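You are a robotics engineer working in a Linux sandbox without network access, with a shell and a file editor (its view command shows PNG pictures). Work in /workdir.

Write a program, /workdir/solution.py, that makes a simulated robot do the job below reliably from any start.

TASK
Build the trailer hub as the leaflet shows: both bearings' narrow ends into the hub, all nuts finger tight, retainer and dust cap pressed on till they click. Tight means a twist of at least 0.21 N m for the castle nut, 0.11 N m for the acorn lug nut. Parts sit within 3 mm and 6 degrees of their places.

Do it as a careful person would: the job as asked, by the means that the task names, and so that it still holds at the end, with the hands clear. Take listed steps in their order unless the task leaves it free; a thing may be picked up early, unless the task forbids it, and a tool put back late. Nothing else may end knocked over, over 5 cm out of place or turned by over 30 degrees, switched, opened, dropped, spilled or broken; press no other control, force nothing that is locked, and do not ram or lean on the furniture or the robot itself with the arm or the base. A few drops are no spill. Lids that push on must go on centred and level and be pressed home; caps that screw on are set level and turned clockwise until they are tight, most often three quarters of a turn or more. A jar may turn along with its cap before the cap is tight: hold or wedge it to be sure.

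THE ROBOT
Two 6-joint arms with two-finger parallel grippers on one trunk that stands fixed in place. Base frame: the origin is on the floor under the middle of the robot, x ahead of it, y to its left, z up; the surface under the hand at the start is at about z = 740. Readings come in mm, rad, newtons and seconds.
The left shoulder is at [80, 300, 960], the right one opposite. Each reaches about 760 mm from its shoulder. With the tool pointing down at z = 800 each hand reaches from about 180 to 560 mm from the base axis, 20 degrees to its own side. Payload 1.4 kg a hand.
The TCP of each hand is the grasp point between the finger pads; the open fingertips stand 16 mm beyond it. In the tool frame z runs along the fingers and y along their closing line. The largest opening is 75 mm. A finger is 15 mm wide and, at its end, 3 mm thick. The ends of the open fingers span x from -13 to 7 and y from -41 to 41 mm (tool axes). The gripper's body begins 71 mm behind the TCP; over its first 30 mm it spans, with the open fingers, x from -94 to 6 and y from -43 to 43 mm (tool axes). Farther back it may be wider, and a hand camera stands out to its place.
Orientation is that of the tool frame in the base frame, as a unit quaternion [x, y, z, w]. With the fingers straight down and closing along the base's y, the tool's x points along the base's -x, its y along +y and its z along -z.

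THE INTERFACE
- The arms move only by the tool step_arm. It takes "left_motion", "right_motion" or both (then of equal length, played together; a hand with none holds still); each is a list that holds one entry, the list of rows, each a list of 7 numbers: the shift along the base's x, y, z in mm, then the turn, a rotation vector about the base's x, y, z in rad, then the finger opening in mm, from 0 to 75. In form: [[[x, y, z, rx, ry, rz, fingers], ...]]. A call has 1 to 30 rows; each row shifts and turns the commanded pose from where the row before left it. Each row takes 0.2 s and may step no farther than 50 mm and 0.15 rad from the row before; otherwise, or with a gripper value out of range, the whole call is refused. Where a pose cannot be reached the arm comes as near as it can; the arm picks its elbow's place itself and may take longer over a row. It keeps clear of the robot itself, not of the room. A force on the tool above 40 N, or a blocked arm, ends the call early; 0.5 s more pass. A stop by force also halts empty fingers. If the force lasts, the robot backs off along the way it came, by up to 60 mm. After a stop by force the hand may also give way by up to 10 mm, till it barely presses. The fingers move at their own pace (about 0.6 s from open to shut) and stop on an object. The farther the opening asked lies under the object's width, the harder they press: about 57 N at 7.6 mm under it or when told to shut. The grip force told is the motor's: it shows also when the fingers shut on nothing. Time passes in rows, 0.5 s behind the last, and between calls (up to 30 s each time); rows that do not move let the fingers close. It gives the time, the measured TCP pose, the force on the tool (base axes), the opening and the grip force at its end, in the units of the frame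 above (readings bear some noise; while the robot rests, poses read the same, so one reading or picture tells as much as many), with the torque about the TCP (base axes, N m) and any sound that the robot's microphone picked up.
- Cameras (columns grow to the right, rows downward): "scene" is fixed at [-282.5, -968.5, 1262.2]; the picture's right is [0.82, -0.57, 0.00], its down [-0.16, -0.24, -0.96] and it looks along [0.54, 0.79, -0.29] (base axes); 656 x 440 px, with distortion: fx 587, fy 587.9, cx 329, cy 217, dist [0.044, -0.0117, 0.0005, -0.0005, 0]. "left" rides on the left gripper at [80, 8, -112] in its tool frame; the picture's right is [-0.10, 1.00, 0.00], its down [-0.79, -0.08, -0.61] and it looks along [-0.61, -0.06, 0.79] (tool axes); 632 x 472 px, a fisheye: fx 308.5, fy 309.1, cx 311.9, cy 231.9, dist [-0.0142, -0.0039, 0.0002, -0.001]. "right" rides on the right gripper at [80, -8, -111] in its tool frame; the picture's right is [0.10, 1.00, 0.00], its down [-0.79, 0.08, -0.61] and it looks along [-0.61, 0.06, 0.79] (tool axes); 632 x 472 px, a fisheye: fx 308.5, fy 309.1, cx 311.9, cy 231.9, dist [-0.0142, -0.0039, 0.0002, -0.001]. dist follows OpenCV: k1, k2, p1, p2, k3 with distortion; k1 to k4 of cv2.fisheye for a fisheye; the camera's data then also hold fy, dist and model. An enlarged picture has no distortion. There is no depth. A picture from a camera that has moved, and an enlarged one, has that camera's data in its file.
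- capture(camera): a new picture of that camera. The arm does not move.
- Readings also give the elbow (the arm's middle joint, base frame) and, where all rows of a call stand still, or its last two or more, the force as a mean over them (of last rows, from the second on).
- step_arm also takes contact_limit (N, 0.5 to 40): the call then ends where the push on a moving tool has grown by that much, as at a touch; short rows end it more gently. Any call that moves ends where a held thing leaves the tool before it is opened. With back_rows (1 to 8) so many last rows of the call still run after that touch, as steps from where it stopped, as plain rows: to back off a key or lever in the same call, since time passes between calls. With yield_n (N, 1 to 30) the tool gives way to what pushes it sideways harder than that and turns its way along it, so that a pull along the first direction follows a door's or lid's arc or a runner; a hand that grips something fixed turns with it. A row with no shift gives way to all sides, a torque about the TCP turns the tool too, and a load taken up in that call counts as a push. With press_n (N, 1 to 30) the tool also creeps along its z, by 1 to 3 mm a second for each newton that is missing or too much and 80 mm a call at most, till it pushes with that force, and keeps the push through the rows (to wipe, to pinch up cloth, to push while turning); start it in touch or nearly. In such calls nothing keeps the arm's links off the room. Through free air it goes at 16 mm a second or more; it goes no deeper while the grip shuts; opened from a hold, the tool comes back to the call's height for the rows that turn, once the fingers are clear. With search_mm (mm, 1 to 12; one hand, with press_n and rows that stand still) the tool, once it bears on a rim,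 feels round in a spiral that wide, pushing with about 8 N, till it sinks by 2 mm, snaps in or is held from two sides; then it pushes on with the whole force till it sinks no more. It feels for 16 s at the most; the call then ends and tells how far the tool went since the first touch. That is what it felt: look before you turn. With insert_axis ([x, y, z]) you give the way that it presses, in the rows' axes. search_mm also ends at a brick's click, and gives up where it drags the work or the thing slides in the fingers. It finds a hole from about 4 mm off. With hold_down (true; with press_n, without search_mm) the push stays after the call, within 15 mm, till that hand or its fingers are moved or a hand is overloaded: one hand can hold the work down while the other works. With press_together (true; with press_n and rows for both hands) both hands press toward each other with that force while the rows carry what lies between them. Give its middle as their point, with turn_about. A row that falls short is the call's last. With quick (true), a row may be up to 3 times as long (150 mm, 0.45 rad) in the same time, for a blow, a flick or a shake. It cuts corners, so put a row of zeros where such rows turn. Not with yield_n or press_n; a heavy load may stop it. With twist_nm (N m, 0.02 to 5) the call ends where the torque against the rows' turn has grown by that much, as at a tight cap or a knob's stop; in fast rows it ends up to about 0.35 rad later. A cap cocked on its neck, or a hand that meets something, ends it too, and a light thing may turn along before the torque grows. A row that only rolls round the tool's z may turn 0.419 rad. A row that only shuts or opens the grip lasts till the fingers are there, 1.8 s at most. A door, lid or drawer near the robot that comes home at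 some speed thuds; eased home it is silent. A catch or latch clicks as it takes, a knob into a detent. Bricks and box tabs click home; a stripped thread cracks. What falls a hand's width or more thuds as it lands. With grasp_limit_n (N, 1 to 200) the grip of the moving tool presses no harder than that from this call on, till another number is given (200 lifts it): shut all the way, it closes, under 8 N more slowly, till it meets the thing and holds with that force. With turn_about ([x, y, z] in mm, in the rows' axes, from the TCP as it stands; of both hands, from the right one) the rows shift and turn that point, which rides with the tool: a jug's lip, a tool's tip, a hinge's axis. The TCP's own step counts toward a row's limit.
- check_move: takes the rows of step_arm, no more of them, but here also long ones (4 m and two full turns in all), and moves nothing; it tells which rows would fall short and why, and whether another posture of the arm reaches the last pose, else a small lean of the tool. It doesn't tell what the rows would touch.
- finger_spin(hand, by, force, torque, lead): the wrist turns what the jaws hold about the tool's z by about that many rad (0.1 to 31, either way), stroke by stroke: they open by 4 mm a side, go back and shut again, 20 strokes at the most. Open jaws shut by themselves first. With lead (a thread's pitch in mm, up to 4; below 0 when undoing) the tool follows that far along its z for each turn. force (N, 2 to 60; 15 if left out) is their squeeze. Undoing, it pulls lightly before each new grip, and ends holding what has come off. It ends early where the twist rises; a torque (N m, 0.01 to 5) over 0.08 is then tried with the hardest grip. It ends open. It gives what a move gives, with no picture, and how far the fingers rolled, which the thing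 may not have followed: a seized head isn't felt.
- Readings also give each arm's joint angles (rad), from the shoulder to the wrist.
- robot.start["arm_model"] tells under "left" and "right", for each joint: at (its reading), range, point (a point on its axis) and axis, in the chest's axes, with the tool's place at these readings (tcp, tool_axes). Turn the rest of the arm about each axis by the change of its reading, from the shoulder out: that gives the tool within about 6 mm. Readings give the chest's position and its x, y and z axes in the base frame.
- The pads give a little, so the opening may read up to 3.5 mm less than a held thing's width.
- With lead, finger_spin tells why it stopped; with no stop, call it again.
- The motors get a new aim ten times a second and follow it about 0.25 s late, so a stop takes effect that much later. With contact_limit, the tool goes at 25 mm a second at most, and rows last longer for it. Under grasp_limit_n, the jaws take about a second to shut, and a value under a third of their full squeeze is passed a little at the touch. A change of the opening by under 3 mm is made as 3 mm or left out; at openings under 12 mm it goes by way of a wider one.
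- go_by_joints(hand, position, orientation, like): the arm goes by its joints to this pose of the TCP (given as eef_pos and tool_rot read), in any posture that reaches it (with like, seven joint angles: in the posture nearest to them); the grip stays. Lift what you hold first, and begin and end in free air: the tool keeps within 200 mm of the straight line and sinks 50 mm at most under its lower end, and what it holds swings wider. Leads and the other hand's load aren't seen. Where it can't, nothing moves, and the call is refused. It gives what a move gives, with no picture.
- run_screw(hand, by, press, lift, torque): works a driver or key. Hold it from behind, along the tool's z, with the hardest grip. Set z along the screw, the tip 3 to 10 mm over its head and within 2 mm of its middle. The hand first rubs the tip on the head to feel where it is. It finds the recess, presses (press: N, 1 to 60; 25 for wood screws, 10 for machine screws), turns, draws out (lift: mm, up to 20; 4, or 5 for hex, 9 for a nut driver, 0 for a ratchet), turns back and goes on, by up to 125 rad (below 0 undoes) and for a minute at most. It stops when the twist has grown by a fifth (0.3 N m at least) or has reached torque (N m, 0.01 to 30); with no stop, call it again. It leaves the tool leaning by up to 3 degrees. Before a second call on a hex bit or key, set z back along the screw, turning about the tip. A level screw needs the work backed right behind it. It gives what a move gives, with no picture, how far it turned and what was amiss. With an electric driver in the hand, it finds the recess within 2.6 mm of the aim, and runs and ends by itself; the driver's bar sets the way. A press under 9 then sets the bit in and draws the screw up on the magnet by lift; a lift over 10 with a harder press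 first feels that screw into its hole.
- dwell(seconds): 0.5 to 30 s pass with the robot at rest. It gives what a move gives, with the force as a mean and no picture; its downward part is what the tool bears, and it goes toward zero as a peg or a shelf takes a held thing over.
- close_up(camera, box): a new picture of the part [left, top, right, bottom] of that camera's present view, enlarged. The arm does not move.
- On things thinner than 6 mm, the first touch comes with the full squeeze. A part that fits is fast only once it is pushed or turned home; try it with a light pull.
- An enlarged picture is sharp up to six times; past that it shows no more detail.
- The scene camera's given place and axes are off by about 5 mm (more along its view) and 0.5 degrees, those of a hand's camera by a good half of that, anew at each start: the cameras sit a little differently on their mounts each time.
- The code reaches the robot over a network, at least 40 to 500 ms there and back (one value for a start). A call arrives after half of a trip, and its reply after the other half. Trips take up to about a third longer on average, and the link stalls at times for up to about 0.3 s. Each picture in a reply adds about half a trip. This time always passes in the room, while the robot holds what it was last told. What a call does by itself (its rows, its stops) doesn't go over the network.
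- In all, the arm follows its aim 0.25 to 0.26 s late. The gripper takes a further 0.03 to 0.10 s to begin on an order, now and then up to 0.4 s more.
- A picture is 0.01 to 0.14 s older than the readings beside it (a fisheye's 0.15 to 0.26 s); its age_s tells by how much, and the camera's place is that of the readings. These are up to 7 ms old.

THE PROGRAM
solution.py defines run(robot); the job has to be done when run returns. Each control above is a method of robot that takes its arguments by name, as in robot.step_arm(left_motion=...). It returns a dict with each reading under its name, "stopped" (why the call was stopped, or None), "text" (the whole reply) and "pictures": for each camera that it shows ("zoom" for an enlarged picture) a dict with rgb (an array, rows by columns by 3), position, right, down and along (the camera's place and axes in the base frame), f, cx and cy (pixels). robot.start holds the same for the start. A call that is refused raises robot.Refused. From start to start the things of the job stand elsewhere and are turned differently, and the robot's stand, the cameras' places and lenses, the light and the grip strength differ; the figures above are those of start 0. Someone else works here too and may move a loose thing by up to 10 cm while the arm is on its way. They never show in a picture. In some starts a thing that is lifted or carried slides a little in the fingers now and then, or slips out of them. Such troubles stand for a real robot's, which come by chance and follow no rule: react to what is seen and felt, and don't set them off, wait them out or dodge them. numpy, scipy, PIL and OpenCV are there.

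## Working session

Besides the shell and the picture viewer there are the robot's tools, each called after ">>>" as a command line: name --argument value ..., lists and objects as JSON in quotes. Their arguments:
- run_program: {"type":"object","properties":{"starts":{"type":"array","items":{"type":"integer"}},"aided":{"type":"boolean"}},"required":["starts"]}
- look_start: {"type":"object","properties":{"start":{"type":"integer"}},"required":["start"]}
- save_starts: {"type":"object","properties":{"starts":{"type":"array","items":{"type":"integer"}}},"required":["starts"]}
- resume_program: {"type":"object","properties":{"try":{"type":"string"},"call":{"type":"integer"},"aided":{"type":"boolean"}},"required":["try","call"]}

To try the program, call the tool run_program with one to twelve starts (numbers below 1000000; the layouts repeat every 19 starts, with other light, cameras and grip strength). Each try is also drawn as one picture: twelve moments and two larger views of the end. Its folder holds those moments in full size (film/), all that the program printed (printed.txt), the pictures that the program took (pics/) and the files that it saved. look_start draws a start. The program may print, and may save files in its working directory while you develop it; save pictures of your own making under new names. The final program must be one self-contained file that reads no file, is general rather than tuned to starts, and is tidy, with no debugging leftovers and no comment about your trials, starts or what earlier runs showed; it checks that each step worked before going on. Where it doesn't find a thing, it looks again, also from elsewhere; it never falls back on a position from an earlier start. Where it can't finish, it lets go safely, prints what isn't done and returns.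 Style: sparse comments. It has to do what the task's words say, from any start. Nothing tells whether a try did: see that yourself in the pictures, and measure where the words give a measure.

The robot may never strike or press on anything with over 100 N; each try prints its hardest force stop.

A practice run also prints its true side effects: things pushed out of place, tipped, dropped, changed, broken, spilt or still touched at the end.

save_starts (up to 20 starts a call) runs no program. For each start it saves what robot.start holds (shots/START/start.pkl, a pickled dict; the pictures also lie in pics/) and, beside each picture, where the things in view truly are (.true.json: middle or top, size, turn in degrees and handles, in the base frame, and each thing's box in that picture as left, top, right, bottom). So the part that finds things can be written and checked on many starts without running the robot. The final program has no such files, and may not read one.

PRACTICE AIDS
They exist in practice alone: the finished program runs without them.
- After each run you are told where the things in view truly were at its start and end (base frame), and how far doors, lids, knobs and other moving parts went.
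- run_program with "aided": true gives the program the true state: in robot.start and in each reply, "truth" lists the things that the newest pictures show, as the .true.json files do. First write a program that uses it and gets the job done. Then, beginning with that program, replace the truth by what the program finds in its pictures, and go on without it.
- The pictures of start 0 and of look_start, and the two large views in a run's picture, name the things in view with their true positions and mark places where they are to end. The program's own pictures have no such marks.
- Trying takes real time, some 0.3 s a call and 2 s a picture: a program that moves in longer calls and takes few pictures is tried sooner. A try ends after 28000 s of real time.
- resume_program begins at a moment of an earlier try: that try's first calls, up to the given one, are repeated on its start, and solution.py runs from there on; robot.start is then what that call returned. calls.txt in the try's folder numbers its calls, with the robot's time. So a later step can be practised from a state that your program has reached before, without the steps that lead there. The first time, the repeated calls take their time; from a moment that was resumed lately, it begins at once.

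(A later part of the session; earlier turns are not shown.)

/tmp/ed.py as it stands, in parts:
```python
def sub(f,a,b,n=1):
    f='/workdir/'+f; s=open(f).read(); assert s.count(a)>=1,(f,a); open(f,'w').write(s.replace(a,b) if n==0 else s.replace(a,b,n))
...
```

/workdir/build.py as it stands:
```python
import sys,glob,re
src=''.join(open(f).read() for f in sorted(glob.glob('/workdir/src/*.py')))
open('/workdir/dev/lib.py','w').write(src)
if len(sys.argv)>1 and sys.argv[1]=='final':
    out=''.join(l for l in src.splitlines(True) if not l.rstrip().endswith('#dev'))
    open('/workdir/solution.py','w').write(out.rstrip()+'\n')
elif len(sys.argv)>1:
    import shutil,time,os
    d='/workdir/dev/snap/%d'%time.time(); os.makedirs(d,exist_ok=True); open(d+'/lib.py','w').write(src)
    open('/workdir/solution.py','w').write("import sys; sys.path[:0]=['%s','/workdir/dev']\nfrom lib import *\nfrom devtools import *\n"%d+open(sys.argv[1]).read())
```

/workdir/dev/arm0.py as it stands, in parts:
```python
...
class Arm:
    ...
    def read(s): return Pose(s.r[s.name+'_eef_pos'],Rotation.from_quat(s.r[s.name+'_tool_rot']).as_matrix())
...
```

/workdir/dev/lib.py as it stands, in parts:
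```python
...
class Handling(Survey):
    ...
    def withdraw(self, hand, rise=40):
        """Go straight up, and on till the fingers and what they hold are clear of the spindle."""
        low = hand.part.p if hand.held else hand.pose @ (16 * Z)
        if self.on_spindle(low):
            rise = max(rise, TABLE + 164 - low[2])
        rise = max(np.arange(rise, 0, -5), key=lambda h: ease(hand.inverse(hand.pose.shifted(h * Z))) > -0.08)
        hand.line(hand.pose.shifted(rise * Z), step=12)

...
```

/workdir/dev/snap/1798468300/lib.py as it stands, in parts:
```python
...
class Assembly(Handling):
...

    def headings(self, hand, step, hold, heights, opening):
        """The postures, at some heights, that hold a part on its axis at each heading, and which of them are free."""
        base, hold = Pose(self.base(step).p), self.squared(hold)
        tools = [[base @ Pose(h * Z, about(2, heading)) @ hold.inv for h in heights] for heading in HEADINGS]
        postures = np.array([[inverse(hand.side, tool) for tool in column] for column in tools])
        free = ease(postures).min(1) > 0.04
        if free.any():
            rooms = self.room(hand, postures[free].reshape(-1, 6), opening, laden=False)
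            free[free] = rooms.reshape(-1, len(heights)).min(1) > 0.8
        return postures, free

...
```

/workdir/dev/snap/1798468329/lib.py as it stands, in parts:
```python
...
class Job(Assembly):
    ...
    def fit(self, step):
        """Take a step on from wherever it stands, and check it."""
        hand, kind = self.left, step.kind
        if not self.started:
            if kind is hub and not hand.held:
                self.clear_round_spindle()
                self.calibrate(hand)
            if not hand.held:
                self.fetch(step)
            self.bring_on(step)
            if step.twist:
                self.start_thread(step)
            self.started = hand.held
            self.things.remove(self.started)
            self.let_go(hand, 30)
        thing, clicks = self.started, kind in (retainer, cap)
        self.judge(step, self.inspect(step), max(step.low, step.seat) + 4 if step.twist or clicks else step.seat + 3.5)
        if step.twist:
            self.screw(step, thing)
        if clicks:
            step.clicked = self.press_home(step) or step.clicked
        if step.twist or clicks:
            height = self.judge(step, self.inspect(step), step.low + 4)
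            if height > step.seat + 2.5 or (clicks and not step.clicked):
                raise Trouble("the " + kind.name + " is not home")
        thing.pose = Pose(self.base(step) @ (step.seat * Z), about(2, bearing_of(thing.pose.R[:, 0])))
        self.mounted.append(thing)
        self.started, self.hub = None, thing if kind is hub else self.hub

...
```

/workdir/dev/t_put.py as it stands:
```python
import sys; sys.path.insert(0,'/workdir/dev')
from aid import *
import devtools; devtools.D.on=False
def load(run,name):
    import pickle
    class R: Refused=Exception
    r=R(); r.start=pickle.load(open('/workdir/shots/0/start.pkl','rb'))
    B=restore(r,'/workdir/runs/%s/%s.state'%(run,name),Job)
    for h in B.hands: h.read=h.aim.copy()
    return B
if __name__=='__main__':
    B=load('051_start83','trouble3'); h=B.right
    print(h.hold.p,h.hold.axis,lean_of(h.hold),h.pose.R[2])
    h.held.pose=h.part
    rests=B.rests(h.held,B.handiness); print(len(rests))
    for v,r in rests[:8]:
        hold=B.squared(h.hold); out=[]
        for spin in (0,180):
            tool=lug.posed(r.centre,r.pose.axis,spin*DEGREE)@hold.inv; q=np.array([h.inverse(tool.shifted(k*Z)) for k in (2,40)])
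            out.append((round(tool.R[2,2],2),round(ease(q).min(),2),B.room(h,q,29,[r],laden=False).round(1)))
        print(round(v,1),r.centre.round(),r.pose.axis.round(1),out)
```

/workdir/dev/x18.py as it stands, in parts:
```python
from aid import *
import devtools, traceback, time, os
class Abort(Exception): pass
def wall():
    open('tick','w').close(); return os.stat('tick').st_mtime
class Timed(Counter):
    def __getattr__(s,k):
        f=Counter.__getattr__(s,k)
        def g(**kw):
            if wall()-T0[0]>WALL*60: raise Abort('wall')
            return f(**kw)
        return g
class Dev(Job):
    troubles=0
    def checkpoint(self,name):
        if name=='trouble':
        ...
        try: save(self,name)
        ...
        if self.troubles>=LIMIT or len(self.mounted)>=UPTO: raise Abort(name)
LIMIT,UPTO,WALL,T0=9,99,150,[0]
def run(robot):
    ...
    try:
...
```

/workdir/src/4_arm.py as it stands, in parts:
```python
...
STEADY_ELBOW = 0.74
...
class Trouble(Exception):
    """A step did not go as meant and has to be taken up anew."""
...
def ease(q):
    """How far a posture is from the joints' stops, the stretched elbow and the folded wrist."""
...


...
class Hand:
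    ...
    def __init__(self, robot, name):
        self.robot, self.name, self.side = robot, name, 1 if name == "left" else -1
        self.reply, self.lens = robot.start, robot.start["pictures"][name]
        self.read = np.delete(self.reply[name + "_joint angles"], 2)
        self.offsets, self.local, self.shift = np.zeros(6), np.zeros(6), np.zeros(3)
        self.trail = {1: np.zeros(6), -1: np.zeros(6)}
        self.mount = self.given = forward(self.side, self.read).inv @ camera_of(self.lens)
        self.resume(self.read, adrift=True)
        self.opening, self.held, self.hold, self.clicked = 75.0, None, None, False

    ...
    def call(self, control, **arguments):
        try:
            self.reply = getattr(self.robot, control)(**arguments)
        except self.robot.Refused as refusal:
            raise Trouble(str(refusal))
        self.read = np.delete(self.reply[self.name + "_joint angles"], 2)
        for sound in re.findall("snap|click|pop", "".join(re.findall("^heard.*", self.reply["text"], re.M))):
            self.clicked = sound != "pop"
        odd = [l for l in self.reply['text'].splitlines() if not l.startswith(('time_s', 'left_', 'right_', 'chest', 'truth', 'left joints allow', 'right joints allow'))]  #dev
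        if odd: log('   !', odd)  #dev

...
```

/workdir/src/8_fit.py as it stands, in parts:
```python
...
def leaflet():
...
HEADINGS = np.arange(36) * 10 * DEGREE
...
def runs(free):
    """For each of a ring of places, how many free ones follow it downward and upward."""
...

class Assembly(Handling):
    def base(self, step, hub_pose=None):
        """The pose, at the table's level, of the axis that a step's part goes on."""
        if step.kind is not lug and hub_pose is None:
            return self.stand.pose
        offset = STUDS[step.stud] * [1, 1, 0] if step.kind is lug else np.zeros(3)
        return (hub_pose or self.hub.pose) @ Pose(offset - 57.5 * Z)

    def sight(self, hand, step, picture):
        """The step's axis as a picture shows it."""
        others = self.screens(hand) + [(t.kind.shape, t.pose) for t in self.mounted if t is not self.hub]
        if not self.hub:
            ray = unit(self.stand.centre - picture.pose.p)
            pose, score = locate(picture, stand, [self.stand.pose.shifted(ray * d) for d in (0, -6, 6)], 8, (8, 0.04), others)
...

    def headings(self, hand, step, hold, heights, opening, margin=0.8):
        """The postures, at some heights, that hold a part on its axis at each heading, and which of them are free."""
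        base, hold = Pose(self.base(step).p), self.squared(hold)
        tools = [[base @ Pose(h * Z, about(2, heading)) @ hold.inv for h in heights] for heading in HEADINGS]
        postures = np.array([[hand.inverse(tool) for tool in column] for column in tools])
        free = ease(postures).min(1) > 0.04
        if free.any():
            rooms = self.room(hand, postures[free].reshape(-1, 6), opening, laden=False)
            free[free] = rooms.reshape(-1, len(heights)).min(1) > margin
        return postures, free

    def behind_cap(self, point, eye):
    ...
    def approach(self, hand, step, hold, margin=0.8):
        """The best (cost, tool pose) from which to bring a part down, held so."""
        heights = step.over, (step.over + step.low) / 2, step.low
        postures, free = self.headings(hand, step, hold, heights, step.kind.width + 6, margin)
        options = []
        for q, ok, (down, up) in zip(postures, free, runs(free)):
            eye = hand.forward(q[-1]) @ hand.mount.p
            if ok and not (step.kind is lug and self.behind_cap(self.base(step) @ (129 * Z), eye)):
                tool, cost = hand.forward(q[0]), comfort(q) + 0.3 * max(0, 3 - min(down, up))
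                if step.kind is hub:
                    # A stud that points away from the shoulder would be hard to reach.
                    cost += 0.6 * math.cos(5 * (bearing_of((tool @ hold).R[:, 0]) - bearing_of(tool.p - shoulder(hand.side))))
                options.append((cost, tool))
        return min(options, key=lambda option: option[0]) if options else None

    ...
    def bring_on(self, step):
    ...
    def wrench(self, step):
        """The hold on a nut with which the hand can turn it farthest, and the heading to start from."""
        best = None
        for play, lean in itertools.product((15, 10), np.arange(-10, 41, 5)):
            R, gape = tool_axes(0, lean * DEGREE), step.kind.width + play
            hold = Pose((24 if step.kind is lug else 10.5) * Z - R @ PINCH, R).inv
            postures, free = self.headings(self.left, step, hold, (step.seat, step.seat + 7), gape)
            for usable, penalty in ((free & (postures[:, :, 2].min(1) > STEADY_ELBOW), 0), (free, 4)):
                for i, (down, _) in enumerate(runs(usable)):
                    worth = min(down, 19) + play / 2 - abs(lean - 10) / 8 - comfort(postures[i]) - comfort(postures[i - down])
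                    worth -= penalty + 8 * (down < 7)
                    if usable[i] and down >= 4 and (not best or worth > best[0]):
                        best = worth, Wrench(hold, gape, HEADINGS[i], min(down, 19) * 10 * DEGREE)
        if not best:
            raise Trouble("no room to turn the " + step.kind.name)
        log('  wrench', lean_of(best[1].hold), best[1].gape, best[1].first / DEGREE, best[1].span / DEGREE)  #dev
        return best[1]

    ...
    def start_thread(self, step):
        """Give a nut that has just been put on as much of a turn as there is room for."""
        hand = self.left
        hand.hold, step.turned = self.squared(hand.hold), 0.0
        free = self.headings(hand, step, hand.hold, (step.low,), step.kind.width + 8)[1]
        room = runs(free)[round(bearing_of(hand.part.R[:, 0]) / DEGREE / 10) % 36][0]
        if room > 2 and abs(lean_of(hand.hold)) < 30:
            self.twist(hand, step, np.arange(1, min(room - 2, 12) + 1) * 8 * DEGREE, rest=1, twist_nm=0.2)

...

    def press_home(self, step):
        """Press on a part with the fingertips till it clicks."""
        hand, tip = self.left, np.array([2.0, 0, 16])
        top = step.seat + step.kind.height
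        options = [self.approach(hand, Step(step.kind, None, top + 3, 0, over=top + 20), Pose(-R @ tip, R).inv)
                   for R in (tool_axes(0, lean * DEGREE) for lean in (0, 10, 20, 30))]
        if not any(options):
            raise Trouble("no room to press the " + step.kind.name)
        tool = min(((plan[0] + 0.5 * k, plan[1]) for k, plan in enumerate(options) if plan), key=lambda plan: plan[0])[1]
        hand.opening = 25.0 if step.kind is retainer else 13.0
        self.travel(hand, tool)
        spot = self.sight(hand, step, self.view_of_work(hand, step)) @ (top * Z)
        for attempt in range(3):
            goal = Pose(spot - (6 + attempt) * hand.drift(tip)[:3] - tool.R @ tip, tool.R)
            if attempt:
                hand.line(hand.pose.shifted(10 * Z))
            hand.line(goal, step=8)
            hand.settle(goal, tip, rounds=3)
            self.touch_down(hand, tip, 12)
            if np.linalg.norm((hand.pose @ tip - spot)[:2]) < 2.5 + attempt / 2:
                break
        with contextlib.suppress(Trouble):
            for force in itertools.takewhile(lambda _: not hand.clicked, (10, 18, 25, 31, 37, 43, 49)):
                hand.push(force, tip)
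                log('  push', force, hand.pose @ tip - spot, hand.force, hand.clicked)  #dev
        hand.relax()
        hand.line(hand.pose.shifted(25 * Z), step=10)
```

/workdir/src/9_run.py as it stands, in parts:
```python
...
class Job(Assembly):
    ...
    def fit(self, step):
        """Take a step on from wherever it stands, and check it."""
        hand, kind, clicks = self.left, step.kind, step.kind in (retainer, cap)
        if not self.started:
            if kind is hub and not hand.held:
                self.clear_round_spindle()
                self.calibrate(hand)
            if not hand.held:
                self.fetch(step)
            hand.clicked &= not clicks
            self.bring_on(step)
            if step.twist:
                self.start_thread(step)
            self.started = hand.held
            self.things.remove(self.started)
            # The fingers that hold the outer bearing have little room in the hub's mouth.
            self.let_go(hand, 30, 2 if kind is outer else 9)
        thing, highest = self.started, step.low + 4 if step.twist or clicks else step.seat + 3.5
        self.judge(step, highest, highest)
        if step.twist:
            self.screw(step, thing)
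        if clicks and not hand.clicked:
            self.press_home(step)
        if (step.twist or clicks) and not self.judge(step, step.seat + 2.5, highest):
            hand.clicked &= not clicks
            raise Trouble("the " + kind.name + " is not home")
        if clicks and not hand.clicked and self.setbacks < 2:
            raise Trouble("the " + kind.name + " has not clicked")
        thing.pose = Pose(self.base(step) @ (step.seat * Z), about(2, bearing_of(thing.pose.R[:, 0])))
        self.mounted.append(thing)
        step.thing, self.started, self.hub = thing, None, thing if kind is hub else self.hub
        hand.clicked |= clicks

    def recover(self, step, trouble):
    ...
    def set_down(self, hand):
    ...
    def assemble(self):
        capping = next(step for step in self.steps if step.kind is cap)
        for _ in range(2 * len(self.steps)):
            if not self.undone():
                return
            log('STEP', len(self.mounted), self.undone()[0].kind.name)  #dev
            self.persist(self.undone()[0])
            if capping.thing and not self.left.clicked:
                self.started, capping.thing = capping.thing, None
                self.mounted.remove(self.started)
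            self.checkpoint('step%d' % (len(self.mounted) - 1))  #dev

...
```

```bash
cd /workdir; cat src/5_room.py src/6_job.py; cat dev/dry.py
```

```text
# ---------------------------------------------------------------- things and free room

class Kind:
    def __init__(self, name, shape, radius, height, width=None, pinch=6.0, sides=0, grain=0.25, gain=1.0, weight=0.0):
        self.name, self.shape, self.radius, self.height = name, shape, radius, height
        self.width, self.pinch, self.sides, self.grain, self.gain = width or 2 * radius, pinch, sides, grain, gain
        self.middle, self.span, self.weight = height / 2, math.hypot(radius, height / 2), weight

    def spins(self, pose):
        """The poses that look different when the thing is turned about its axis."""
        return [pose @ Pose(R=about(2, a)) for a in (np.arange(6) * np.pi / 3 / self.sides if self.sides else [0.0])]

    def nearest(self, pose, like):
        """Of the poses that look the same, the one most like another."""
        if not self.sides:
            return Pose(pose.p, swing(like.axis, pose.axis) @ like.R)
        return max((pose @ Pose(R=about(2, 2 * np.pi * k / self.sides)) for k in range(self.sides)),
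                   key=lambda same: same.R[:, 0] @ like.R[:, 0])

    def posed(self, centre, axis, spin=0.0):
        """The pose with this middle and axis; unspun, its y is level."""
        R = about(2, bearing_of(axis)) @ about(1, angle(axis, Z)) @ about(2, spin)
        return Pose(centre - self.middle * R[:, 2], R)

    def rise(self, axis):
        """How high the middle lies over the lowest point."""
        return self.middle * abs(axis[2]) + min(self.radius, self.width / 2 + 0.3) * math.hypot(*axis[:2])


def upended(shape, height):
    return [Lathe(np.vstack([piece.a, piece.b[-1:]])[::-1] * [1, -1] + [0, height], faint=(5, 6, 7))
            for piece in shape]


seal = Kind("grease seal", SEAL, 25, 9.6)
inner = Kind("inner bearing", BEARING, 21.4, 14.6)
outer = Kind("outer bearing", upended(BEARING, 14.6), 21.4, 14.6, pinch=14.5)
hub = Kind("hub", HUB, 72, 75, width=57.8, pinch=63, sides=5, grain=0.45, weight=7)
washer = Kind("washer", WASHER, 18.5, 2.9, pinch=3)
castle = Kind("castle nut", CASTLE, 16.5, 16.2, width=28.6, pinch=8, sides=6, grain=0.2)
retainer = Kind("retainer", RETAINER, 19.9, 14.6, pinch=10)
cap = Kind("dust cap", CAP, 27.5, 36, width=49, pinch=20)
lug = Kind("lug nut", LUG, 11, 34.7, width=19.1, pinch=20, sides=6, grain=0.2, gain=1.8)
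stand = Kind("stand", STAND, 96, 149.3, sides=2, grain=0.5)
board = Kind("board", BOARD, 177, 18, sides=1, grain=1.0)


class Thing:
    def __init__(self, kind, pose):
        self.kind, self.pose, self.evidence = kind, pose, 999.0

    @property
    def centre(self):
        return self.pose @ (self.kind.middle * Z)

    def solids(self):
        kind, axis, p, yaw = self.kind, self.pose.axis, self.pose.p, bearing_of(self.pose.R[:, 0])
        if kind is stand:
            return [solid(p, 0, 10, (60, 75), yaw), solid(p, 0, 52, (24, 24), yaw), solid(p + 44 * Z, 0, 7, (39, 39), yaw),
                    solid(p, 23.2, 58), solid(p, 19.1, 68), solid(p, 12.5, 131), solid(p, 9.4, 149.3),
                    *(solid(self.pose @ [x, y, 0], 6, 15) for x, y in rectangle(49.3, 64.3))]
        if kind is board:
            return [solid(p, 0, 10, (130, 120), yaw), solid(self.pose @ [85, 10, 0], 0, 18, (5, 13), yaw),
                    *(solid(self.pose @ [x, y, 0], 6, 18) for x, y in PEGS)]
        if kind is hub and axis[2] > 0.97:
            return [solid(p, 29, 75), solid(p + 44 * Z, 72, 9), *(solid(top - 18 * Z, 6.5, 18) for top in self.pose @ STUDS)]
        level, rise = math.hypot(*axis[:2]), kind.rise(axis)
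        if level > 0.8:
            return [solid(self.centre - rise * Z, 0, 2 * rise, (kind.middle, kind.radius), bearing_of(axis))]
        radius = kind.width / 2 if kind is cap and self.pose.p[2] > TABLE + 100 else kind.radius
        return [solid(self.centre - rise * Z, radius + kind.middle * level / 2, 2 * rise)]


def solid(foot, radius, height, half=(0, 0), yaw=0.0):
    """An upright box with rounded corners."""
    return [*foot[:2], math.cos(yaw), math.sin(yaw), *half, radius, foot[2], foot[2] + height]


def gaps(balls, solids):
    """The least room between each set of balls (x, y, z, radius) and the solids or the table."""
    x, y, z, radius = np.moveaxis(balls[..., None].astype(np.float32), -2, 0)
    cx, cy, c, s, a, b, r, z0, z1 = np.array(solids, np.float32).T
    u, v = abs((x - cx) * c + (y - cy) * s) - a, abs((y - cy) * c - (x - cx) * s) - b
    out = np.hypot(u.clip(0), v.clip(0)) + np.maximum(u, v).clip(None, 0) - r
    over = np.maximum(z0 - z, z - z1)
    distance = np.hypot(out.clip(0), over.clip(0)) + np.maximum(out, over).clip(None, 0)
    return (distance - radius).min((-1, -2))


def gripper_balls(side, opening):
    rows = ((14.8, -5.5, 3, 1.5), (8, -10, 3, 2.2), (0, -16, 4, 2.9), (-12, -25, 4, 4.5), (-27, -37, 4, 6.5),
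            (-45, -58, 4, 8.5), (-62, -84, 5, 10))
    return np.array([(x, way * (opening / 2 + r), z, r) for z, back, n, r in rows
                     for x in np.linspace(back, 7.3 - r, n) for way in (1, -1)]
                    + [(x, y, -70, 9) for x in np.linspace(-85, -2, 6) for y in np.linspace(-34, 34, 7)]
                    + [(-44, 0, -112, 34), (-44, 0, -166, 42), (80, 8 * side, -111, 19)]
                    + [(x, 4 * side, -111, 8) for x in (5, 25, 45)])


def part_balls(kind, hold):
    rings = [(29, 0), (29, 30), (72, 48), (50, 48)] if kind is hub else [(kind.radius, 0), (kind.radius, kind.height)]
    points = [(x, y, z) for radius, z in rings for x, y in polygon(radius, 14 if kind is hub else 8)]
    return np.c_[hold @ (points + [(0, 0, 0)]), np.zeros(len(points) + 1)]


def arm_balls(hand, postures, tool):
    chain = frames(hand.side, np.atleast_2d(postures))
    (elbow, _), (wrist, _), (p, R) = chain[2], chain[3], chain[-1]
    forearm = elbow[:, None] + np.linspace(0, 1, 6)[:, None] * (wrist - elbow)[:, None]
    points = np.concatenate([p[:, None] + tool[:, :3] @ R.transpose(0, 2, 1), forearm], 1)
    return np.dstack([points + hand.shift, np.tile(np.r_[tool[:, 3], [45] * 6], (len(points), 1))])


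def sweep(corners, step=0.05):
    """Postures along straight joint moves from corner to corner."""
    return np.vstack([np.linspace(a, b, int(abs((b - a) * [2, 2, 2, 1, 1, 1]).max() / step) + 2)[1:]
                      for a, b in zip(corners, corners[1:])])


# ---------------------------------------------------------------- the workplace

FLANGE = TABLE + 109.8


class Bench:
    """What is known of the table, and the moves that go by it."""

    def __init__(self, robot):
        self.left, self.right = self.hands = Hand(robot, "left"), Hand(robot, "right")
        self.things, self.mounted, self.sightings = [], [], []
        self.stand = self.board = self.hub = self.started = self.mat = None
        self.debug = []  #dev
        self.fixtures = [solid([0, 0, 0], 0, TABLE, (2000, 2000)), solid([0, 0, 0], 0, 860, (174, 440)),
                         solid([0, 0, 0], 70, 1600), solid([60, 300, 0], 75, 1060), solid([60, -300, 0], 75, 1060)]
        self.unknown = [solid([500, 150, 0], 0, 900, (300, 560)), solid([760, 150, 0], 0, 1010, (90, 700))]
        self.random, self.setbacks = np.random.default_rng(0), 0
        import devtools; devtools.D.clock = lambda: max(h.reply['time_s'] for h in self.hands)  #dev

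    def solids(self, hand, skip=(), planning=True):
        """What a hand has to keep clear of; in a plan, the other arm has made way."""
        other = self.right if hand is self.left else self.left
        bulk = np.array([(0, 0, -10, 50), (-44, 0, -85, 75), (-44, 0, -166, 45), (70, 0, -111, 30)])
        balls = arm_balls(other, PARKED if planning else other.q, bulk)[0]
        things = [t for t in (*self.things, *self.mounted, self.stand, self.board, None if planning else self.started)
                  if t and t not in skip and t is not hand.held]
        return (self.fixtures + self.unknown + [s for thing in things for s in thing.solids()]
                + [solid(ball[:3] - ball[3] * Z, ball[3], 2 * ball[3]) for ball in balls])

    def room(self, hand, postures, opening=None, skip=(), laden=True, planning=True):
        tool = gripper_balls(hand.side, max(hand.opening, hand.width) if opening is None else opening)
        if laden and hand.held:
            tool = np.vstack([tool, part_balls(hand.held.kind, hand.hold)])
        balls, solids = arm_balls(hand, postures, tool), np.array(self.solids(hand, skip, planning))
        low, high = (balls[..., :3] - balls[..., 3:]).min((0, 1)), (balls[..., :3] + balls[..., 3:]).max((0, 1))
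        size = (np.hypot(solids[:, 4], solids[:, 5]) + solids[:, 6] + 40)[:, None]
        near = ((solids[:, :2] + size > low[:2]) & (solids[:, :2] - size < high[:2])).all(1) & (solids[:, 8] > low[2] - 40)
        near[0] = True
        return gaps(balls, solids[near]).clip(None, 40)

    def travel(self, hand, goal):
        """Go to a pose by a way that keeps well clear of everything."""
        hand.local = np.zeros(6)
        start, end = hand.q, hand.inverse(goal)
        ends = self.room(hand, [start, end], planning=False) - 2
        best = None
        for attempt in range(600):
            corners = [start, *(self.detour(hand, *way, attempt).clip(*EASY) for way in ((start, end), (end, start))), end]
            path = sweep(corners if attempt else [start, end])
            if (best is None or len(path) < len(best)) and ease(path).min() > min(0, ease(start), ease(end)) - 0.01:
                tips, slope = frames(hand.side, path)[-1][0] + hand.shift, 0.2 / (1 + attempt / 150)
                need = np.minimum(*(min(e, 12) + slope * np.linalg.norm(tips - p, axis=1)
                                    for e, p in zip(ends, (hand.pose.p, goal.p)))).clip(None, 10 + 100 * slope)
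                if (self.room(hand, path, planning=False) >= need).all():
                    best, last = path, min(attempt * 2, attempt + 10, 599) if best is None else last
            if best is not None and attempt >= last:
                log('  travel', hand.name, goal.p, 'attempts', attempt, 'n', len(best))  #dev
                hand.anchor()
                stride = 1 if hand.held and hand.held.kind is hub else 2
                return hand.follow(best[::-stride][::-1])
        raise Trouble("no free way")

    def detour(self, hand, q, other, boldness):
        """A posture to pass on leaving one for another: raised, or drawn back along the tool."""
        chance, size = self.random, min(1 + boldness / 20, 6)
        if boldness % 2:
            lift = [0, -0.15, -0.1, 0.25, 0, 0] * chance.uniform(0, size, 6) + chance.normal(0, min(boldness / 500, 0.3), 6)
            return q + chance.uniform(0, 0.35) * (other - q) + lift
        pose = hand.forward(q)
        way = chance.uniform() * Z - chance.uniform() * pose.axis + chance.normal(0, size / 12, 3)
        return hand.inverse(pose.shifted(unit(way) * chance.uniform(10, 30) * size))

    def make_way(self, hand):
        """Draw the other arm back and to its side."""
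        other = self.right if hand is self.left else self.left
        parked = other.forward(PARKED)
        if np.linalg.norm(other.pose.p - parked.p) > 40:
            self.travel(other, parked)

    def ground(self, point, rib=True):
        """The height of the table, the board, its rib, the stand's plate or the hub's flange under a point."""
        if self.hub and point[2] > FLANGE - 10 and np.linalg.norm((point - self.hub.pose.p)[:2]) < hub.radius:
            return FLANGE
        for thing, middle, half, height in ((rib and self.board, (85, 10), (9, 13), 18), (self.board, 0, (130, 120), 10),
                                            (self.stand, 0, (60, 75), 10)):
            if thing and (abs((thing.pose.inv @ point)[:2] - middle) < half).all():
                return TABLE + height
        return TABLE

    def uneven(self, point, radius):
        """Whether a thing at a point may lean on an edge, a peg or a screw."""
        bumps = [thing.pose @ [x, y, 0] for thing, places in ((self.board, PEGS), (self.stand, rectangle(49.3, 64.3))) if thing
                 for x, y in places]
        return (any(self.ground(point + [x, y, 0]) != self.ground(point) for x, y in polygon(radius + 5, 16))
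                or any(np.linalg.norm((bump - point)[:2]) < radius + 9 for bump in bumps))

import sys,os,time,pickle,types,traceback; sys.path.insert(0,'/workdir/dev')
import lib,devtools,aid,fake
from lib import *
os.makedirs('/tmp/dry',exist_ok=True); os.chdir('/tmp/dry')
TRUTH=pickle.load(open('/workdir/dev/truth.pkl','rb')); hub.weight=0
def send(h,aims,**o):
    B=h.B; qs=[]
    for a in aims:
        f=friction(h.side,h.read); h.read=np.clip(h.read,a+SAG-f,a+SAG+f); qs.append(h.q)
    h.aim=np.array(aims[-1]); B.t+=.2*len(aims)+.7; h.reply=dict(h.reply)
    h.reply[h.name+'_gripper_width']=max(h.opening,B.nut.kind.width-.6) if B.nut else h.opening if h.opening not in (0,34) else (h.held or B.aimed).kind.width
    skip=[t for t in B.things if np.linalg.norm(t.pose@(t.kind.pinch*Z)-h.pose@PINCH)<(14 if t.kind is not hub else 30)]
    if len(qs)>2 and h.opening>0:
        r=B.room(h,np.array(qs),h.width,skip,laden=False).min()
        if r<-3.6: B.bumps.append((round(float(r)),B.step,[f.name for f in traceback.extract_stack()][-5:-2]))
Hand.send=send; Hand.anchor=lambda h:None; Hand.call=lambda h,*a,**k:None
Hand.look=lambda h,*s: (setattr(h.B,'pics',h.B.pics+1),types.SimpleNamespace(pose=h.eye))[1]
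Hand.push=lambda h,f,p: setattr(h,'clicked',True)
class Dry(Job):
    nut=aimed=None; step=None
    def survey(s,first=()):
        if not s.nudged: raise Trouble('survey asked')
        t,s.nudged=s.nudged,None; t.pose=t.pose.shifted(first[0]-t.centre); s.things.append(t); s.notes.append('NUDGE')
    def nudge(s,t): s.nudged=t; super().nudge(t)
    nudged=None
    def calibrate(s,h): pass
    def see(s,hand,thing,reach,picture=None,others=()): s.pics+=1; s.aimed=thing; return thing.pose
    def feel(s,*a): pass
    def grasped(s,h,k): return True
    def sight(s,hand,step,picture): return s.base(step)
    def inspect(s,step,highest,least=0): return Pose(s.base(step)@(step.seat*Z),s.started.pose.R)
    def touch_down(s,hand,point,most,step=4):
        if hand.held: hand.line(hand.pose.shifted(-8*Z))
    def restage(s,t,w,b): super().restage(t,w,b); s.notes.append(("BOLD:" if b else "re:")+t.kind.name[:3])
    def bring_on(s,step): s.notes.append('%s%+d'%(step.kind.name[:3].upper(),lean_of(s.left.hold))); super().bring_on(step)
    def stroke(s,hand,step,arc):
        super().stroke(hand,step,arc); s.turned+=arc; return s.turned>4
    def tighten(s,hand,step): super().tighten(hand,step); return True
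    def screw(s,step,nut):
        s.nut,s.turned=nut,0; w=s.wrench(step); s.notes.append('w%d/%d'%(w.gape-step.kind.width+.1,w.span/DEGREE+.1)); super().screw(step,nut); s.nut=None
    def fit(s,step): s.step=step.kind.name; s.turned=0; super().fit(step)
    def recover(s,step,t):
        s.notes.append('!!'+str(t))
        if s.setbacks>2: raise SystemError
        super().recover(step,t)
def make(n,seed=0):
    B=Dry(fake.Fake(n)); B.random=np.random.default_rng(seed); B.t=B.pics=0; B.notes=[]; B.bumps=[]; devtools.D.clock=lambda:B.t
    for h in B.hands: h.B=B
    B.stand=Thing(stand,Pose([*aid.STANDS[n],TABLE])); B.mat=GRID[...,0]>235; B.unknown=[solid([860,200,0],0,1000,(100,240))]; rnd=np.random.default_rng(seed)
    for t in TRUTH[n]:
        k=aid.kind_of(t); c=np.array(t['centre'],float)
        if 'board' in t['name']: B.board=Thing(board,Pose([*c[:2],TABLE],about(2,t['yaw']*DEGREE)))
        elif 'leaflet' in t['name']:
            R=about(2,((t['yaw']+45)%90-45)*DEGREE); x,y,_=R.T@c; x-=min(t['size'][:2])/2+5
            B.unknown=[solid(R@[x+100+14*j,y,TABLE],0,40*j+40,(100-14*j,240),bearing_of(R[:,0])) for j in range(7)]
        elif k:
            tilt=t['tilt'] if k is not outer else 180-t['tilt']
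            B.things.append(Thing(k,k.posed(c,about(2,(t['yaw']+(90 if k is lug else 0))*DEGREE+np.pi*seed)@about(1,tilt*DEGREE)@Z,np.pi/6 if k is lug else rnd.uniform(0,6))))
    for t in B.things:
        if .1<angle(t.pose.axis,Z)<1 and t.kind is not lug:
            ups=[a for a in np.arange(36)*10*DEGREE if B.ground(t.centre+about(2,a)@X*t.kind.radius)>TABLE]
            if ups: t.pose=t.kind.posed(t.centre,about(2,bearing_of(-sum(about(2,a)@X for a in ups)))@about(1,angle(t.pose.axis,Z))@Z)
    for h in B.hands: h.read=inverse(h.side,Pose([380,300*h.side,1000],DOWN))
    return B
if __name__=='__main__':
  seed=int(sys.argv[1])
  for n in map(int,sys.argv[2:]):
    os.makedirs('/tmp/dry/%d'%n,exist_ok=True); os.chdir('/tmp/dry/%d'%n); open('log.txt','w'); B=make(n,seed); t0=time.process_time()
    try: B.assemble(); B.leave(); res='OK'
    except Exception as e: res='FAIL '+repr(e); log(traceback.format_exc())
    print(n,len(B.things)+len(B.mounted),res,'t%d p%d cpu%d'%(B.t,B.pics,time.process_time()-t0),' '.join(B.notes)[:330],'BUMPS %s'%sorted(B.bumps)[:1] if B.bumps else '',flush=True)
```

```bash
cd /workdir; cat > /tmp/e1.py <<'EOF'
exec(open('/tmp/ed.py').read())
sub('src/4_arm.py','self.opening, self.held, self.hold, self.clicked = 75.0, None, None, False','self.opening, self.held, self.hold, self.clicks = 75.0, None, None, 0')
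sub('src/4_arm.py','            self.clicked = sound != "pop"','            self.clicks = max(0, self.clicks + (-1 if sound == "pop" else 1))')
sub('src/8_fit.py','lambda _: not hand.clicked, (10','lambda _: not self.clicked(), (10')
sub('src/8_fit.py','hand.force, hand.clicked)','hand.force, hand.clicks)')
sub('src/8_fit.py','''    def press_home(self, step):''','''    def catches(self):
        return [step for step in self.steps if step.thing and step.kind in (retainer, cap)]

    def clicked(self):
        """Whether one more click has been heard than the mounted parts account for."""
        return self.left.clicks > len(self.catches())

    def press_home(self, step):''')
sub('src/8_fit.py','''class Assembly(Handling):
''','''class Assembly(Handling):
    def __init__(self, robot):
        super().__init__(robot)
        self.steps = leaflet()

''')
sub('src/9_run.py','''    def __init__(self, robot):
        super().__init__(robot)
        self.steps = leaflet()

''','')
sub('src/9_run.py','''        hand, kind, clicks = self.left, step.kind, step.kind in (retainer, cap)
''','''        hand, kind, clicks, earlier = self.left, step.kind, step.kind in (retainer, cap), len(self.catches())
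''')
sub('src/9_run.py','''            hand.clicked &= not clicks
            self.bring_on(step)
''','''            hand.clicks = min(hand.clicks, earlier)
            self.bring_on(step)
            if kind is cap and hand.clicks < earlier:  # It has knocked the retainer off its catch.
                self.withdraw(hand)
                return self.set_down(hand)
''')
sub('src/9_run.py','if clicks and not hand.clicked:','if clicks and not self.clicked():')
sub('src/9_run.py','''            hand.clicked &= not clicks
            raise Trouble("the " + kind.name + " is not home")''','''            hand.clicks = min(hand.clicks, earlier)
            raise Trouble("the " + kind.name + " is not home")''')
sub('src/9_run.py','if clicks and not hand.clicked and self.setbacks < 2:','if clicks and not self.clicked() and self.setbacks < 2:')
sub('src/9_run.py','''        hand.clicked |= clicks
''','''        if clicks:
            hand.clicks = earlier + 1
''')
sub('src/9_run.py','''        capping = next(step for step in self.steps if step.kind is cap)
''','')
sub('src/9_run.py','''            if capping.thing and not self.left.clicked:
                self.started, capping.thing = capping.thing, None
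                self.mounted.remove(self.started)
''','''            if self.left.clicks < len(self.catches()):
                popped = self.catches()[-1]
                self.started, popped.thing = popped.thing, None
                self.mounted.remove(self.started)
''')
# room instead of free
sub('src/8_fit.py','''    def headings(self, hand, step, hold, heights, opening, margin=0.8):
        """The postures, at some heights, that hold a part on its axis at each heading, and which of them are free."""''','''    def headings(self, hand, step, hold, heights, opening):
        """The postures, at some heights, that hold a part on its axis at each heading, and the room that each leaves."""''')
sub('src/8_fit.py','''        free = ease(postures).min(1) > 0.04
        if free.any():
            rooms = self.room(hand, postures[free].reshape(-1, 6), opening, laden=False)
            free[free] = rooms.reshape(-1, len(heights)).min(1) > margin
        return postures, free
''','''        reached, rooms = ease(postures).min(1) > 0.04, np.full(len(HEADINGS), -np.inf)
        if reached.any():
            room = self.room(hand, postures[reached].reshape(-1, 6), opening, laden=False)
            rooms[reached] = room.reshape(-1, len(heights)).min(1)
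        return postures, rooms
''')
sub('src/8_fit.py','''        postures, free = self.headings(hand, step, hold, heights, step.kind.width + 6, margin)
        options = []
        for q, ok, (down, up) in zip(postures, free, runs(free)):''','''        postures, rooms = self.headings(hand, step, hold, heights, step.kind.width + 6)
        options, free = [], rooms > margin
        for q, ok, (down, up) in zip(postures, free, runs(free)):''')
sub('src/8_fit.py','''            postures, free = self.headings(self.left, step, hold, (step.seat, step.seat + 7), gape)
            for usable, penalty in ((free & (postures[:, :, 2].min(1) > STEADY_ELBOW), 0), (free, 4)):
''','''            postures, rooms = self.headings(self.left, step, hold, (step.seat, step.seat + 7), gape)
            steady = postures[:, :, 2].min(1) > STEADY_ELBOW
            for usable, penalty in ((steady & (rooms > 4), 0), (steady & (rooms > 0.8), 3), (rooms > 4, 4), (rooms > 0.8, 7)):
''')
sub('src/8_fit.py','(step.low,), step.kind.width + 8)[1]','(step.low,), step.kind.width + 8)[1] > 0.8')
sub('dev/dry.py',"setattr(h,'clicked',True)","setattr(h,'clicks',h.clicks+1)")
EOF
python3 /tmp/e1.py; grep -n "clicked\b" src/*.py dev/aid.py dev/t_put.py; python3 build.py; cd dev; (python3 dry.py 0 0 1 2 3 4 5 6 7 8 9 > /tmp/d0.txt 2>&1 &  python3 dry.py 0 10 11 12 13 14 15 16 17 18 > /tmp/d1.txt 2>&1; wait); cat /tmp/d0.txt /tmp/d1.txt
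```

```text
src/8_fit.py:369:    def clicked(self):
src/8_fit.py:395:            for force in itertools.takewhile(lambda _: not self.clicked(), (10, 18, 25, 31, 37, 43, 49)):
src/9_run.py:170:        if clicks and not self.clicked():
src/9_run.py:175:        if clicks and not self.clicked() and self.setbacks < 2:
src/9_run.py:176:            raise Trouble("the " + kind.name + " has not clicked")
dev/aid.py:22:      sightings=[(h.name,r,s.p,s.R,t.kind.name) for h,r,t,s in B.sightings],started=B.started and (B.started.kind.name,B.started.pose.p,B.started.pose.R),clicked=B.left.clicked,mat=B.mat,fixtures=B.fixtures,v=1,unknown=B.unknown,board=B.board and (B.board.pose.p,B.board.pose.R))
dev/aid.py:42:    B.left.clicked=S.get('clicked') is True
0 13 OK t881 p128 cpu37 GRE-15 INN+35 re:cas re:ret HUB+25 OUT+35 re:was WAS+15 CAS+15 w15/190 RET+15 DUS+15 LUG-45 w15/170 re:lug LUG+15 w15/180 re:lug LUG+15 w15/170 re:lug LUG-35 w15/120 re:lug LUG+15 w15/120 BUMPS [(-5, 'lug nut', ['restage', 'put', 'let_go'])]
1 13 OK t913 p129 cpu35 re:gre GRE-15 INN+25 re:lug HUB+25 re:out OUT+15 re:was WAS+15 CAS+15 w15/190 RET+15 DUS+15 LUG+25 w15/90 LUG-45 w15/180 re:lug LUG+25 w15/90 re:lug LUG-45 w15/120 re:lug LUG+15 w15/120 BUMPS [(-4, 'grease seal', ['bring_on', 'bring_on', 'sink'])]
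2 13 OK t821 p120 cpu30 GRE-15 INN+15 re:lug HUB+15 OUT+15 WAS+15 CAS+5 w15/190 re:ret RET+15 DUS+15 LUG+15 w15/190 LUG-45 w10/190 re:lug LUG-35 w15/190 re:lug LUG+15 w15/120 re:lug LUG-35 w15/120 
3 13 OK t725 p112 cpu22 GRE-15 INN+15 HUB+15 OUT+25 WAS+35 CAS+15 w15/190 RET+15 DUS+15 LUG-45 w15/120 LUG-45 w10/190 re:lug LUG+15 w15/180 re:lug LUG-35 w15/190 re:lug LUG+15 w15/190 
4 13 OK t804 p124 cpu32 GRE-15 re:inn INN+15 re:cas re:lug HUB+25 OUT+15 WAS+25 CAS+15 w15/190 RET+25 DUS+15 LUG-45 w15/120 LUG-45 w10/190 re:lug LUG-35 w10/170 re:lug LUG-45 w15/190 re:lug LUG-35 w15/170 BUMPS [(-4, 'grease seal', ['bring_on', 'bring_on', 'sink'])]
5 13 OK t704 p112 cpu27 GRE-15 INN+15 re:lug HUB+15 OUT+15 WAS+25 CAS+15 w15/190 RET+25 DUS+15 LUG-35 w15/180 LUG-45 w10/190 LUG-45 w15/180 re:lug LUG-35 w10/190 re:lug LUG-35 w15/130 BUMPS [(-4, 'grease seal', ['bring_on', 'bring_on', 'sink'])]
6 13 OK t877 p132 cpu43 re:gre GRE-15 INN+15 re:ret re:lug re:lug HUB+15 OUT+15 WAS+25 CAS+15 w15/190 RET+15 DUS+15 LUG-45 w15/180 re:lug LUG+15 w15/180 re:lug LUG+45 w15/190 re:lug LUG-35 w10/190 re:lug LUG-35 w15/120 BUMPS [(-9, 'lug nut', ['restage', 'put', 'let_go'])]
7 13 OK t825 p124 cpu42 GRE-15 INN+15 re:ret re:lug re:lug HUB+25 OUT+25 WAS+35 CAS+15 w15/190 RET+15 DUS+15 LUG+25 w15/120 LUG-45 w15/180 re:lug LUG+25 w15/120 re:lug LUG+15 w15/120 re:lug LUG+15 w15/120 BUMPS [(-5, 'lug nut', ['restage', 'put', 'let_go'])]
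8 13 OK t647 p104 cpu13 GRE-15 INN+15 HUB+15 OUT+15 WAS+15 CAS+25 w15/190 RET+15 DUS+15 LUG-45 w15/180 LUG-45 w15/180 LUG-45 w15/190 LUG-45 w15/120 re:lug LUG-35 w15/120 BUMPS [(-4, 'lug nut', ['let_go', 'withdraw', 'line'])]
9 13 OK t923 p123 cpu40 GRE-35 INN+25 NUDGE HUB+25 OUT+35 re:was WAS+25 re:cas CAS+25 w15/130 re:ret RET+25 DUS+25 LUG-45 w10/100 LUG-45 w10/180 re:lug LUG+35 w15/40 re:lug LUG+15 w10/170 re:lug LUG-45 w10/70 BUMPS [(-10, 'castle nut', ['fit', 'screw', 'screw'])]
10 13 OK t763 p116 cpu31 GRE-15 INN+25 HUB+15 OUT+15 WAS+25 CAS+15 w15/190 RET+15 DUS+15 LUG-45 w15/180 re:lug LUG-35 w10/190 re:lug LUG+15 w15/190 re:lug LUG-35 w15/120 re:lug LUG-35 w15/120 
11 13 OK t820 p119 cpu34 re:gre GRE-15 re:inn INN+15 HUB+15 OUT+25 re:was WAS+15 CAS+35 w15/190 RET+25 DUS+15 LUG-45 w10/190 LUG-45 w10/190 LUG-45 w15/180 re:lug LUG-45 w15/190 re:lug LUG-35 w15/190 
12 13 OK t824 p124 cpu35 GRE-15 INN+15 re:lug re:lug HUB+25 OUT+35 re:was WAS+15 CAS+15 w15/190 RET+15 DUS+15 LUG-45 w15/150 LUG-45 w15/180 re:lug LUG+45 w15/150 re:lug LUG+15 w15/120 re:lug LUG-35 w15/120 BUMPS [(-4, 'lug nut', ['fit', 'screw', 'screw'])]
13 13 OK t794 p120 cpu29 GRE-15 INN+15 re:lug HUB+15 OUT+35 re:was WAS+15 CAS+15 w15/190 re:ret RET+15 DUS+15 LUG-45 w15/180 LUG-45 w10/190 LUG-45 w15/180 re:lug LUG-45 w10/190 re:lug LUG+15 w15/130 BUMPS [(-5, 'lug nut', ['restage', 'put', 'let_go'])]
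14 13 OK t842 p124 cpu33 re:gre GRE-15 INN+15 re:lug re:lug HUB+15 OUT+25 WAS+35 re:cas CAS+15 w15/190 RET+15 DUS+15 LUG+15 w15/180 LUG-45 w15/180 LUG-45 w15/190 re:lug LUG+15 w15/120 re:lug LUG-35 w15/120 
15 13 OK t858 p124 cpu33 GRE-15 INN+15 re:cas HUB+25 OUT+35 re:was WAS+15 CAS+15 w15/190 RET+25 DUS+15 LUG-45 w15/120 re:lug LUG-45 w10/190 re:lug LUG-35 w10/140 re:lug LUG+15 w15/180 re:lug LUG-35 w10/160 BUMPS [(-5, 'grease seal', ['bring_on', 'bring_on', 'sink'])]
16 13 OK t923 p132 cpu40 GRE-15 INN+15 re:lug HUB+25 OUT+35 re:was WAS+15 re:cas CAS+15 w15/190 re:ret RET+15 DUS+15 LUG+15 w15/120 re:lug LUG-35 w10/190 re:lug LUG-45 w10/130 re:lug LUG-35 w15/190 re:lug LUG+25 w15/110 
17 13 OK t803 p124 cpu36 GRE-15 INN+15 re:cas re:lug re:lug HUB+25 OUT+35 re:was WAS+15 CAS+15 w15/190 RET+15 DUS+25 LUG-45 w15/170 LUG-45 w15/180 LUG-45 w15/170 re:lug LUG-45 w15/120 re:lug LUG+15 w15/120 BUMPS [(-4, 'grease seal', ['bring_on', 'bring_on', 'sink'])]
18 13 OK t735 p111 cpu20 GRE-15 INN+15 re:cas HUB+15 OUT+15 WAS+15 CAS+15 w15/190 RET+15 DUS+15 LUG-45 w15/180 LUG-45 w10/190 LUG-45 w15/190 re:lug LUG+15 w10/190 re:lug LUG-35 w15/130 
```

```bash
cd /workdir; sed -i 's/clicked=B.left.clicked/clicks=B.left.clicks/; s/B.left.clicked=S.get(.clicked.) is True/B.left.clicks=S.get("clicks",0)/' dev/aid.py; sed -i 's/LIMIT,UPTO,WALL,T0=9,99,150/LIMIT,UPTO,WALL,T0=12,99,185/' dev/x18.py; python3 build.py dev/x18.py; python3 -m pyflakes dev/lib.py 2>&1 | head; sed -n 1,45p dev/aid.py | cut -c1-260; cp -r src /tmp/src_056
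```

```text
python3.13: No module named pyflakes
from lib import *
import lib
STANDS=[(445,97),(505,150),(400,250),(445,150),(500,300),(490,310),(480,275),(510,215),(455,285),(550,150),(430,280),(450,140),(500,210),(440,100),(435,150),(455,100),(500,150),(490,220),(440,260)]
import pickle,os,re
def layout(): return int(re.search(r'start(\d+)',os.getcwd()).group(1))%19
def kind_of(t):
    n=t['name']
    if 'bearing' in n: return outer if t['tilt']>120 else inner
    return {'hub grease seal':seal,'alloy wheel hub':hub,'spindle washer':washer,'castle nut':castle,'nut retainer':retainer,'hub dust cap':cap,'acorn lug nut':lug}.get(n)
def from_truth(B,T):
    for t in T:
        k=kind_of(t)
        if k is None: continue
        R=about(2,t['yaw']*DEGREE)
        B.things.append(Thing(k,Pose(np.array(t['centre'])-R@[0,0,k.middle],R)))
def tell(reply,*names):
    for t in reply.get('truth') or []:
        if any(n in t['name'] for n in names): log('   truth',t['name'],t['centre'],'yaw',t['yaw'],'tilt',t['tilt'],t['foot_top_z'])
def state(B):
    return dict(hands=[dict(offsets=h.offsets,shift=h.shift,mount=(h.mount.p,h.mount.R),given=(h.given.p,h.given.R),aim=h.aim,adrift=h.adrift,opening=h.opening,held=B.things.index(h.held) if h.held else None,hold=(h.hold.p,h.hold.R) if h.hold else None,lens=h.
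      things=[(t.kind.name,t.pose.p,t.pose.R) for t in B.things],mounted=[(t.kind.name,t.pose.p,t.pose.R) for t in B.mounted],stand=(B.stand.pose.p,B.stand.pose.R),
      sightings=[(h.name,r,s.p,s.R,t.kind.name) for h,r,t,s in B.sightings],started=B.started and (B.started.kind.name,B.started.pose.p,B.started.pose.R),clicks=B.left.clicks,mat=B.mat,fixtures=B.fixtures,v=1,unknown=B.unknown,board=B.board and (B.board.pose.p
class Counter:
    def __init__(s,robot): s.r=robot; s.n=0; s.start=robot.start; s.Refused=robot.Refused
    def __getattr__(s,k):
        def f(**kw): s.n+=1; return getattr(s.r,k)(**kw)
        return f
def save(B,name):
    pickle.dump(state(B),open(name+'.state','wb')); log('SAVED',name,'after call',B.left.robot.n)
def restore(robot,f,cls):
    S=pickle.load(open(f,'rb')); K={k.name:k for k in vars(lib).values() if isinstance(k,Kind)}
    robot.start['pictures']=dict(left=S['hands'][0]['lens'],right=S['hands'][1]['lens'])
    B=cls(robot); B.unknown=S.get('unknown',[])
    B.things=[Thing(K[n],Pose(p,R)) for n,p,R in S['things']]; B.mounted=[Thing(K[n],Pose(p,R)) for n,p,R in S['mounted']]; B.stand=Thing(stand,Pose(*S['stand']))
    B.mat=S.get('mat') if S.get('mat') is not None else GRID[...,0]>225; B.fixtures=S['fixtures'] if S.get('v') else B.fixtures
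    for h,s in zip(B.hands,S['hands']):
        h.offsets,_,h.mount,h.aim,h.adrift,h.opening=s['offsets'],s.get('load',0),Pose(*s['mount']),s['aim'],s['adrift'] or s['held'] is None,s['opening']
        h.command=forward(h.side,h.aim); h.given=Pose(*s['given']); h.shift=s.get('shift',np.zeros(3))
        if not S.get('v'): h.mount=h.mount.shifted(X)
        h.held=None if s['held'] is None else B.things[s['held']]; h.hold=Pose(*s['hold']) if s['hold'] else None
    if S.get('started'): B.started=Thing(K[S['started'][0]],Pose(*S['started'][1:]))
    B.left.clicks=S.get("clicks",0)
    for s,t in zip(B.steps,B.mounted): s.thing=t
    B.hub=next((t for t in B.mounted if t.kind is hub),None)
    B.board=Thing(board,Pose(*S['board'])) if S.get('board') else None
```

```bash
cd /workdir; cat > dev/names.py <<'EOF'
# crude check for undefined globals and unknown attributes
import sys,ast,builtins,symtable,re
f=sys.argv[1]; src=open(f).read(); top=symtable.symtable(src,f,'exec')
defined={s.get_name() for s in top.get_symbols() if s.is_assigned() or s.is_imported() or s.is_namespace()}|set(dir(builtins))
used=set()
def walk(t):
    for s in t.get_symbols():
        if s.is_global() and s.is_referenced():
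            used.add(s.get_name())
            if s.get_name() not in defined: print('undefined',s.get_name(),'in',t.get_name())
    for c in t.get_children(): walk(c)
walk(top)
print('unused globals',[s.get_name() for s in top.get_symbols() if s.get_name() not in used and not s.is_referenced()])
T=ast.parse(src); attrs={n.attr for n in ast.walk(T) if isinstance(n,ast.Attribute) and isinstance(n.ctx,ast.Store)}|{n.name for n in ast.walk(T) if isinstance(n,ast.FunctionDef)}
print('unknown attrs',{n.attr for n in ast.walk(T) if isinstance(n,ast.Attribute) and isinstance(n.value,ast.Name) and n.value.id in('self','hand','step','kind','thing') and n.attr not in attrs})
loaded={n.attr for n in ast.walk(T) if isinstance(n,ast.Attribute) and isinstance(n.ctx,ast.Load)}|{n.id for n in ast.walk(T) if isinstance(n,ast.Name)}
print('never read',attrs-loaded)
EOF
python3 dev/names.py dev/lib.py
```

```text
unused globals ['run']
unknown attrs {'words'}
never read {'truth', 'run', '__matmul__', 'clock'}
```

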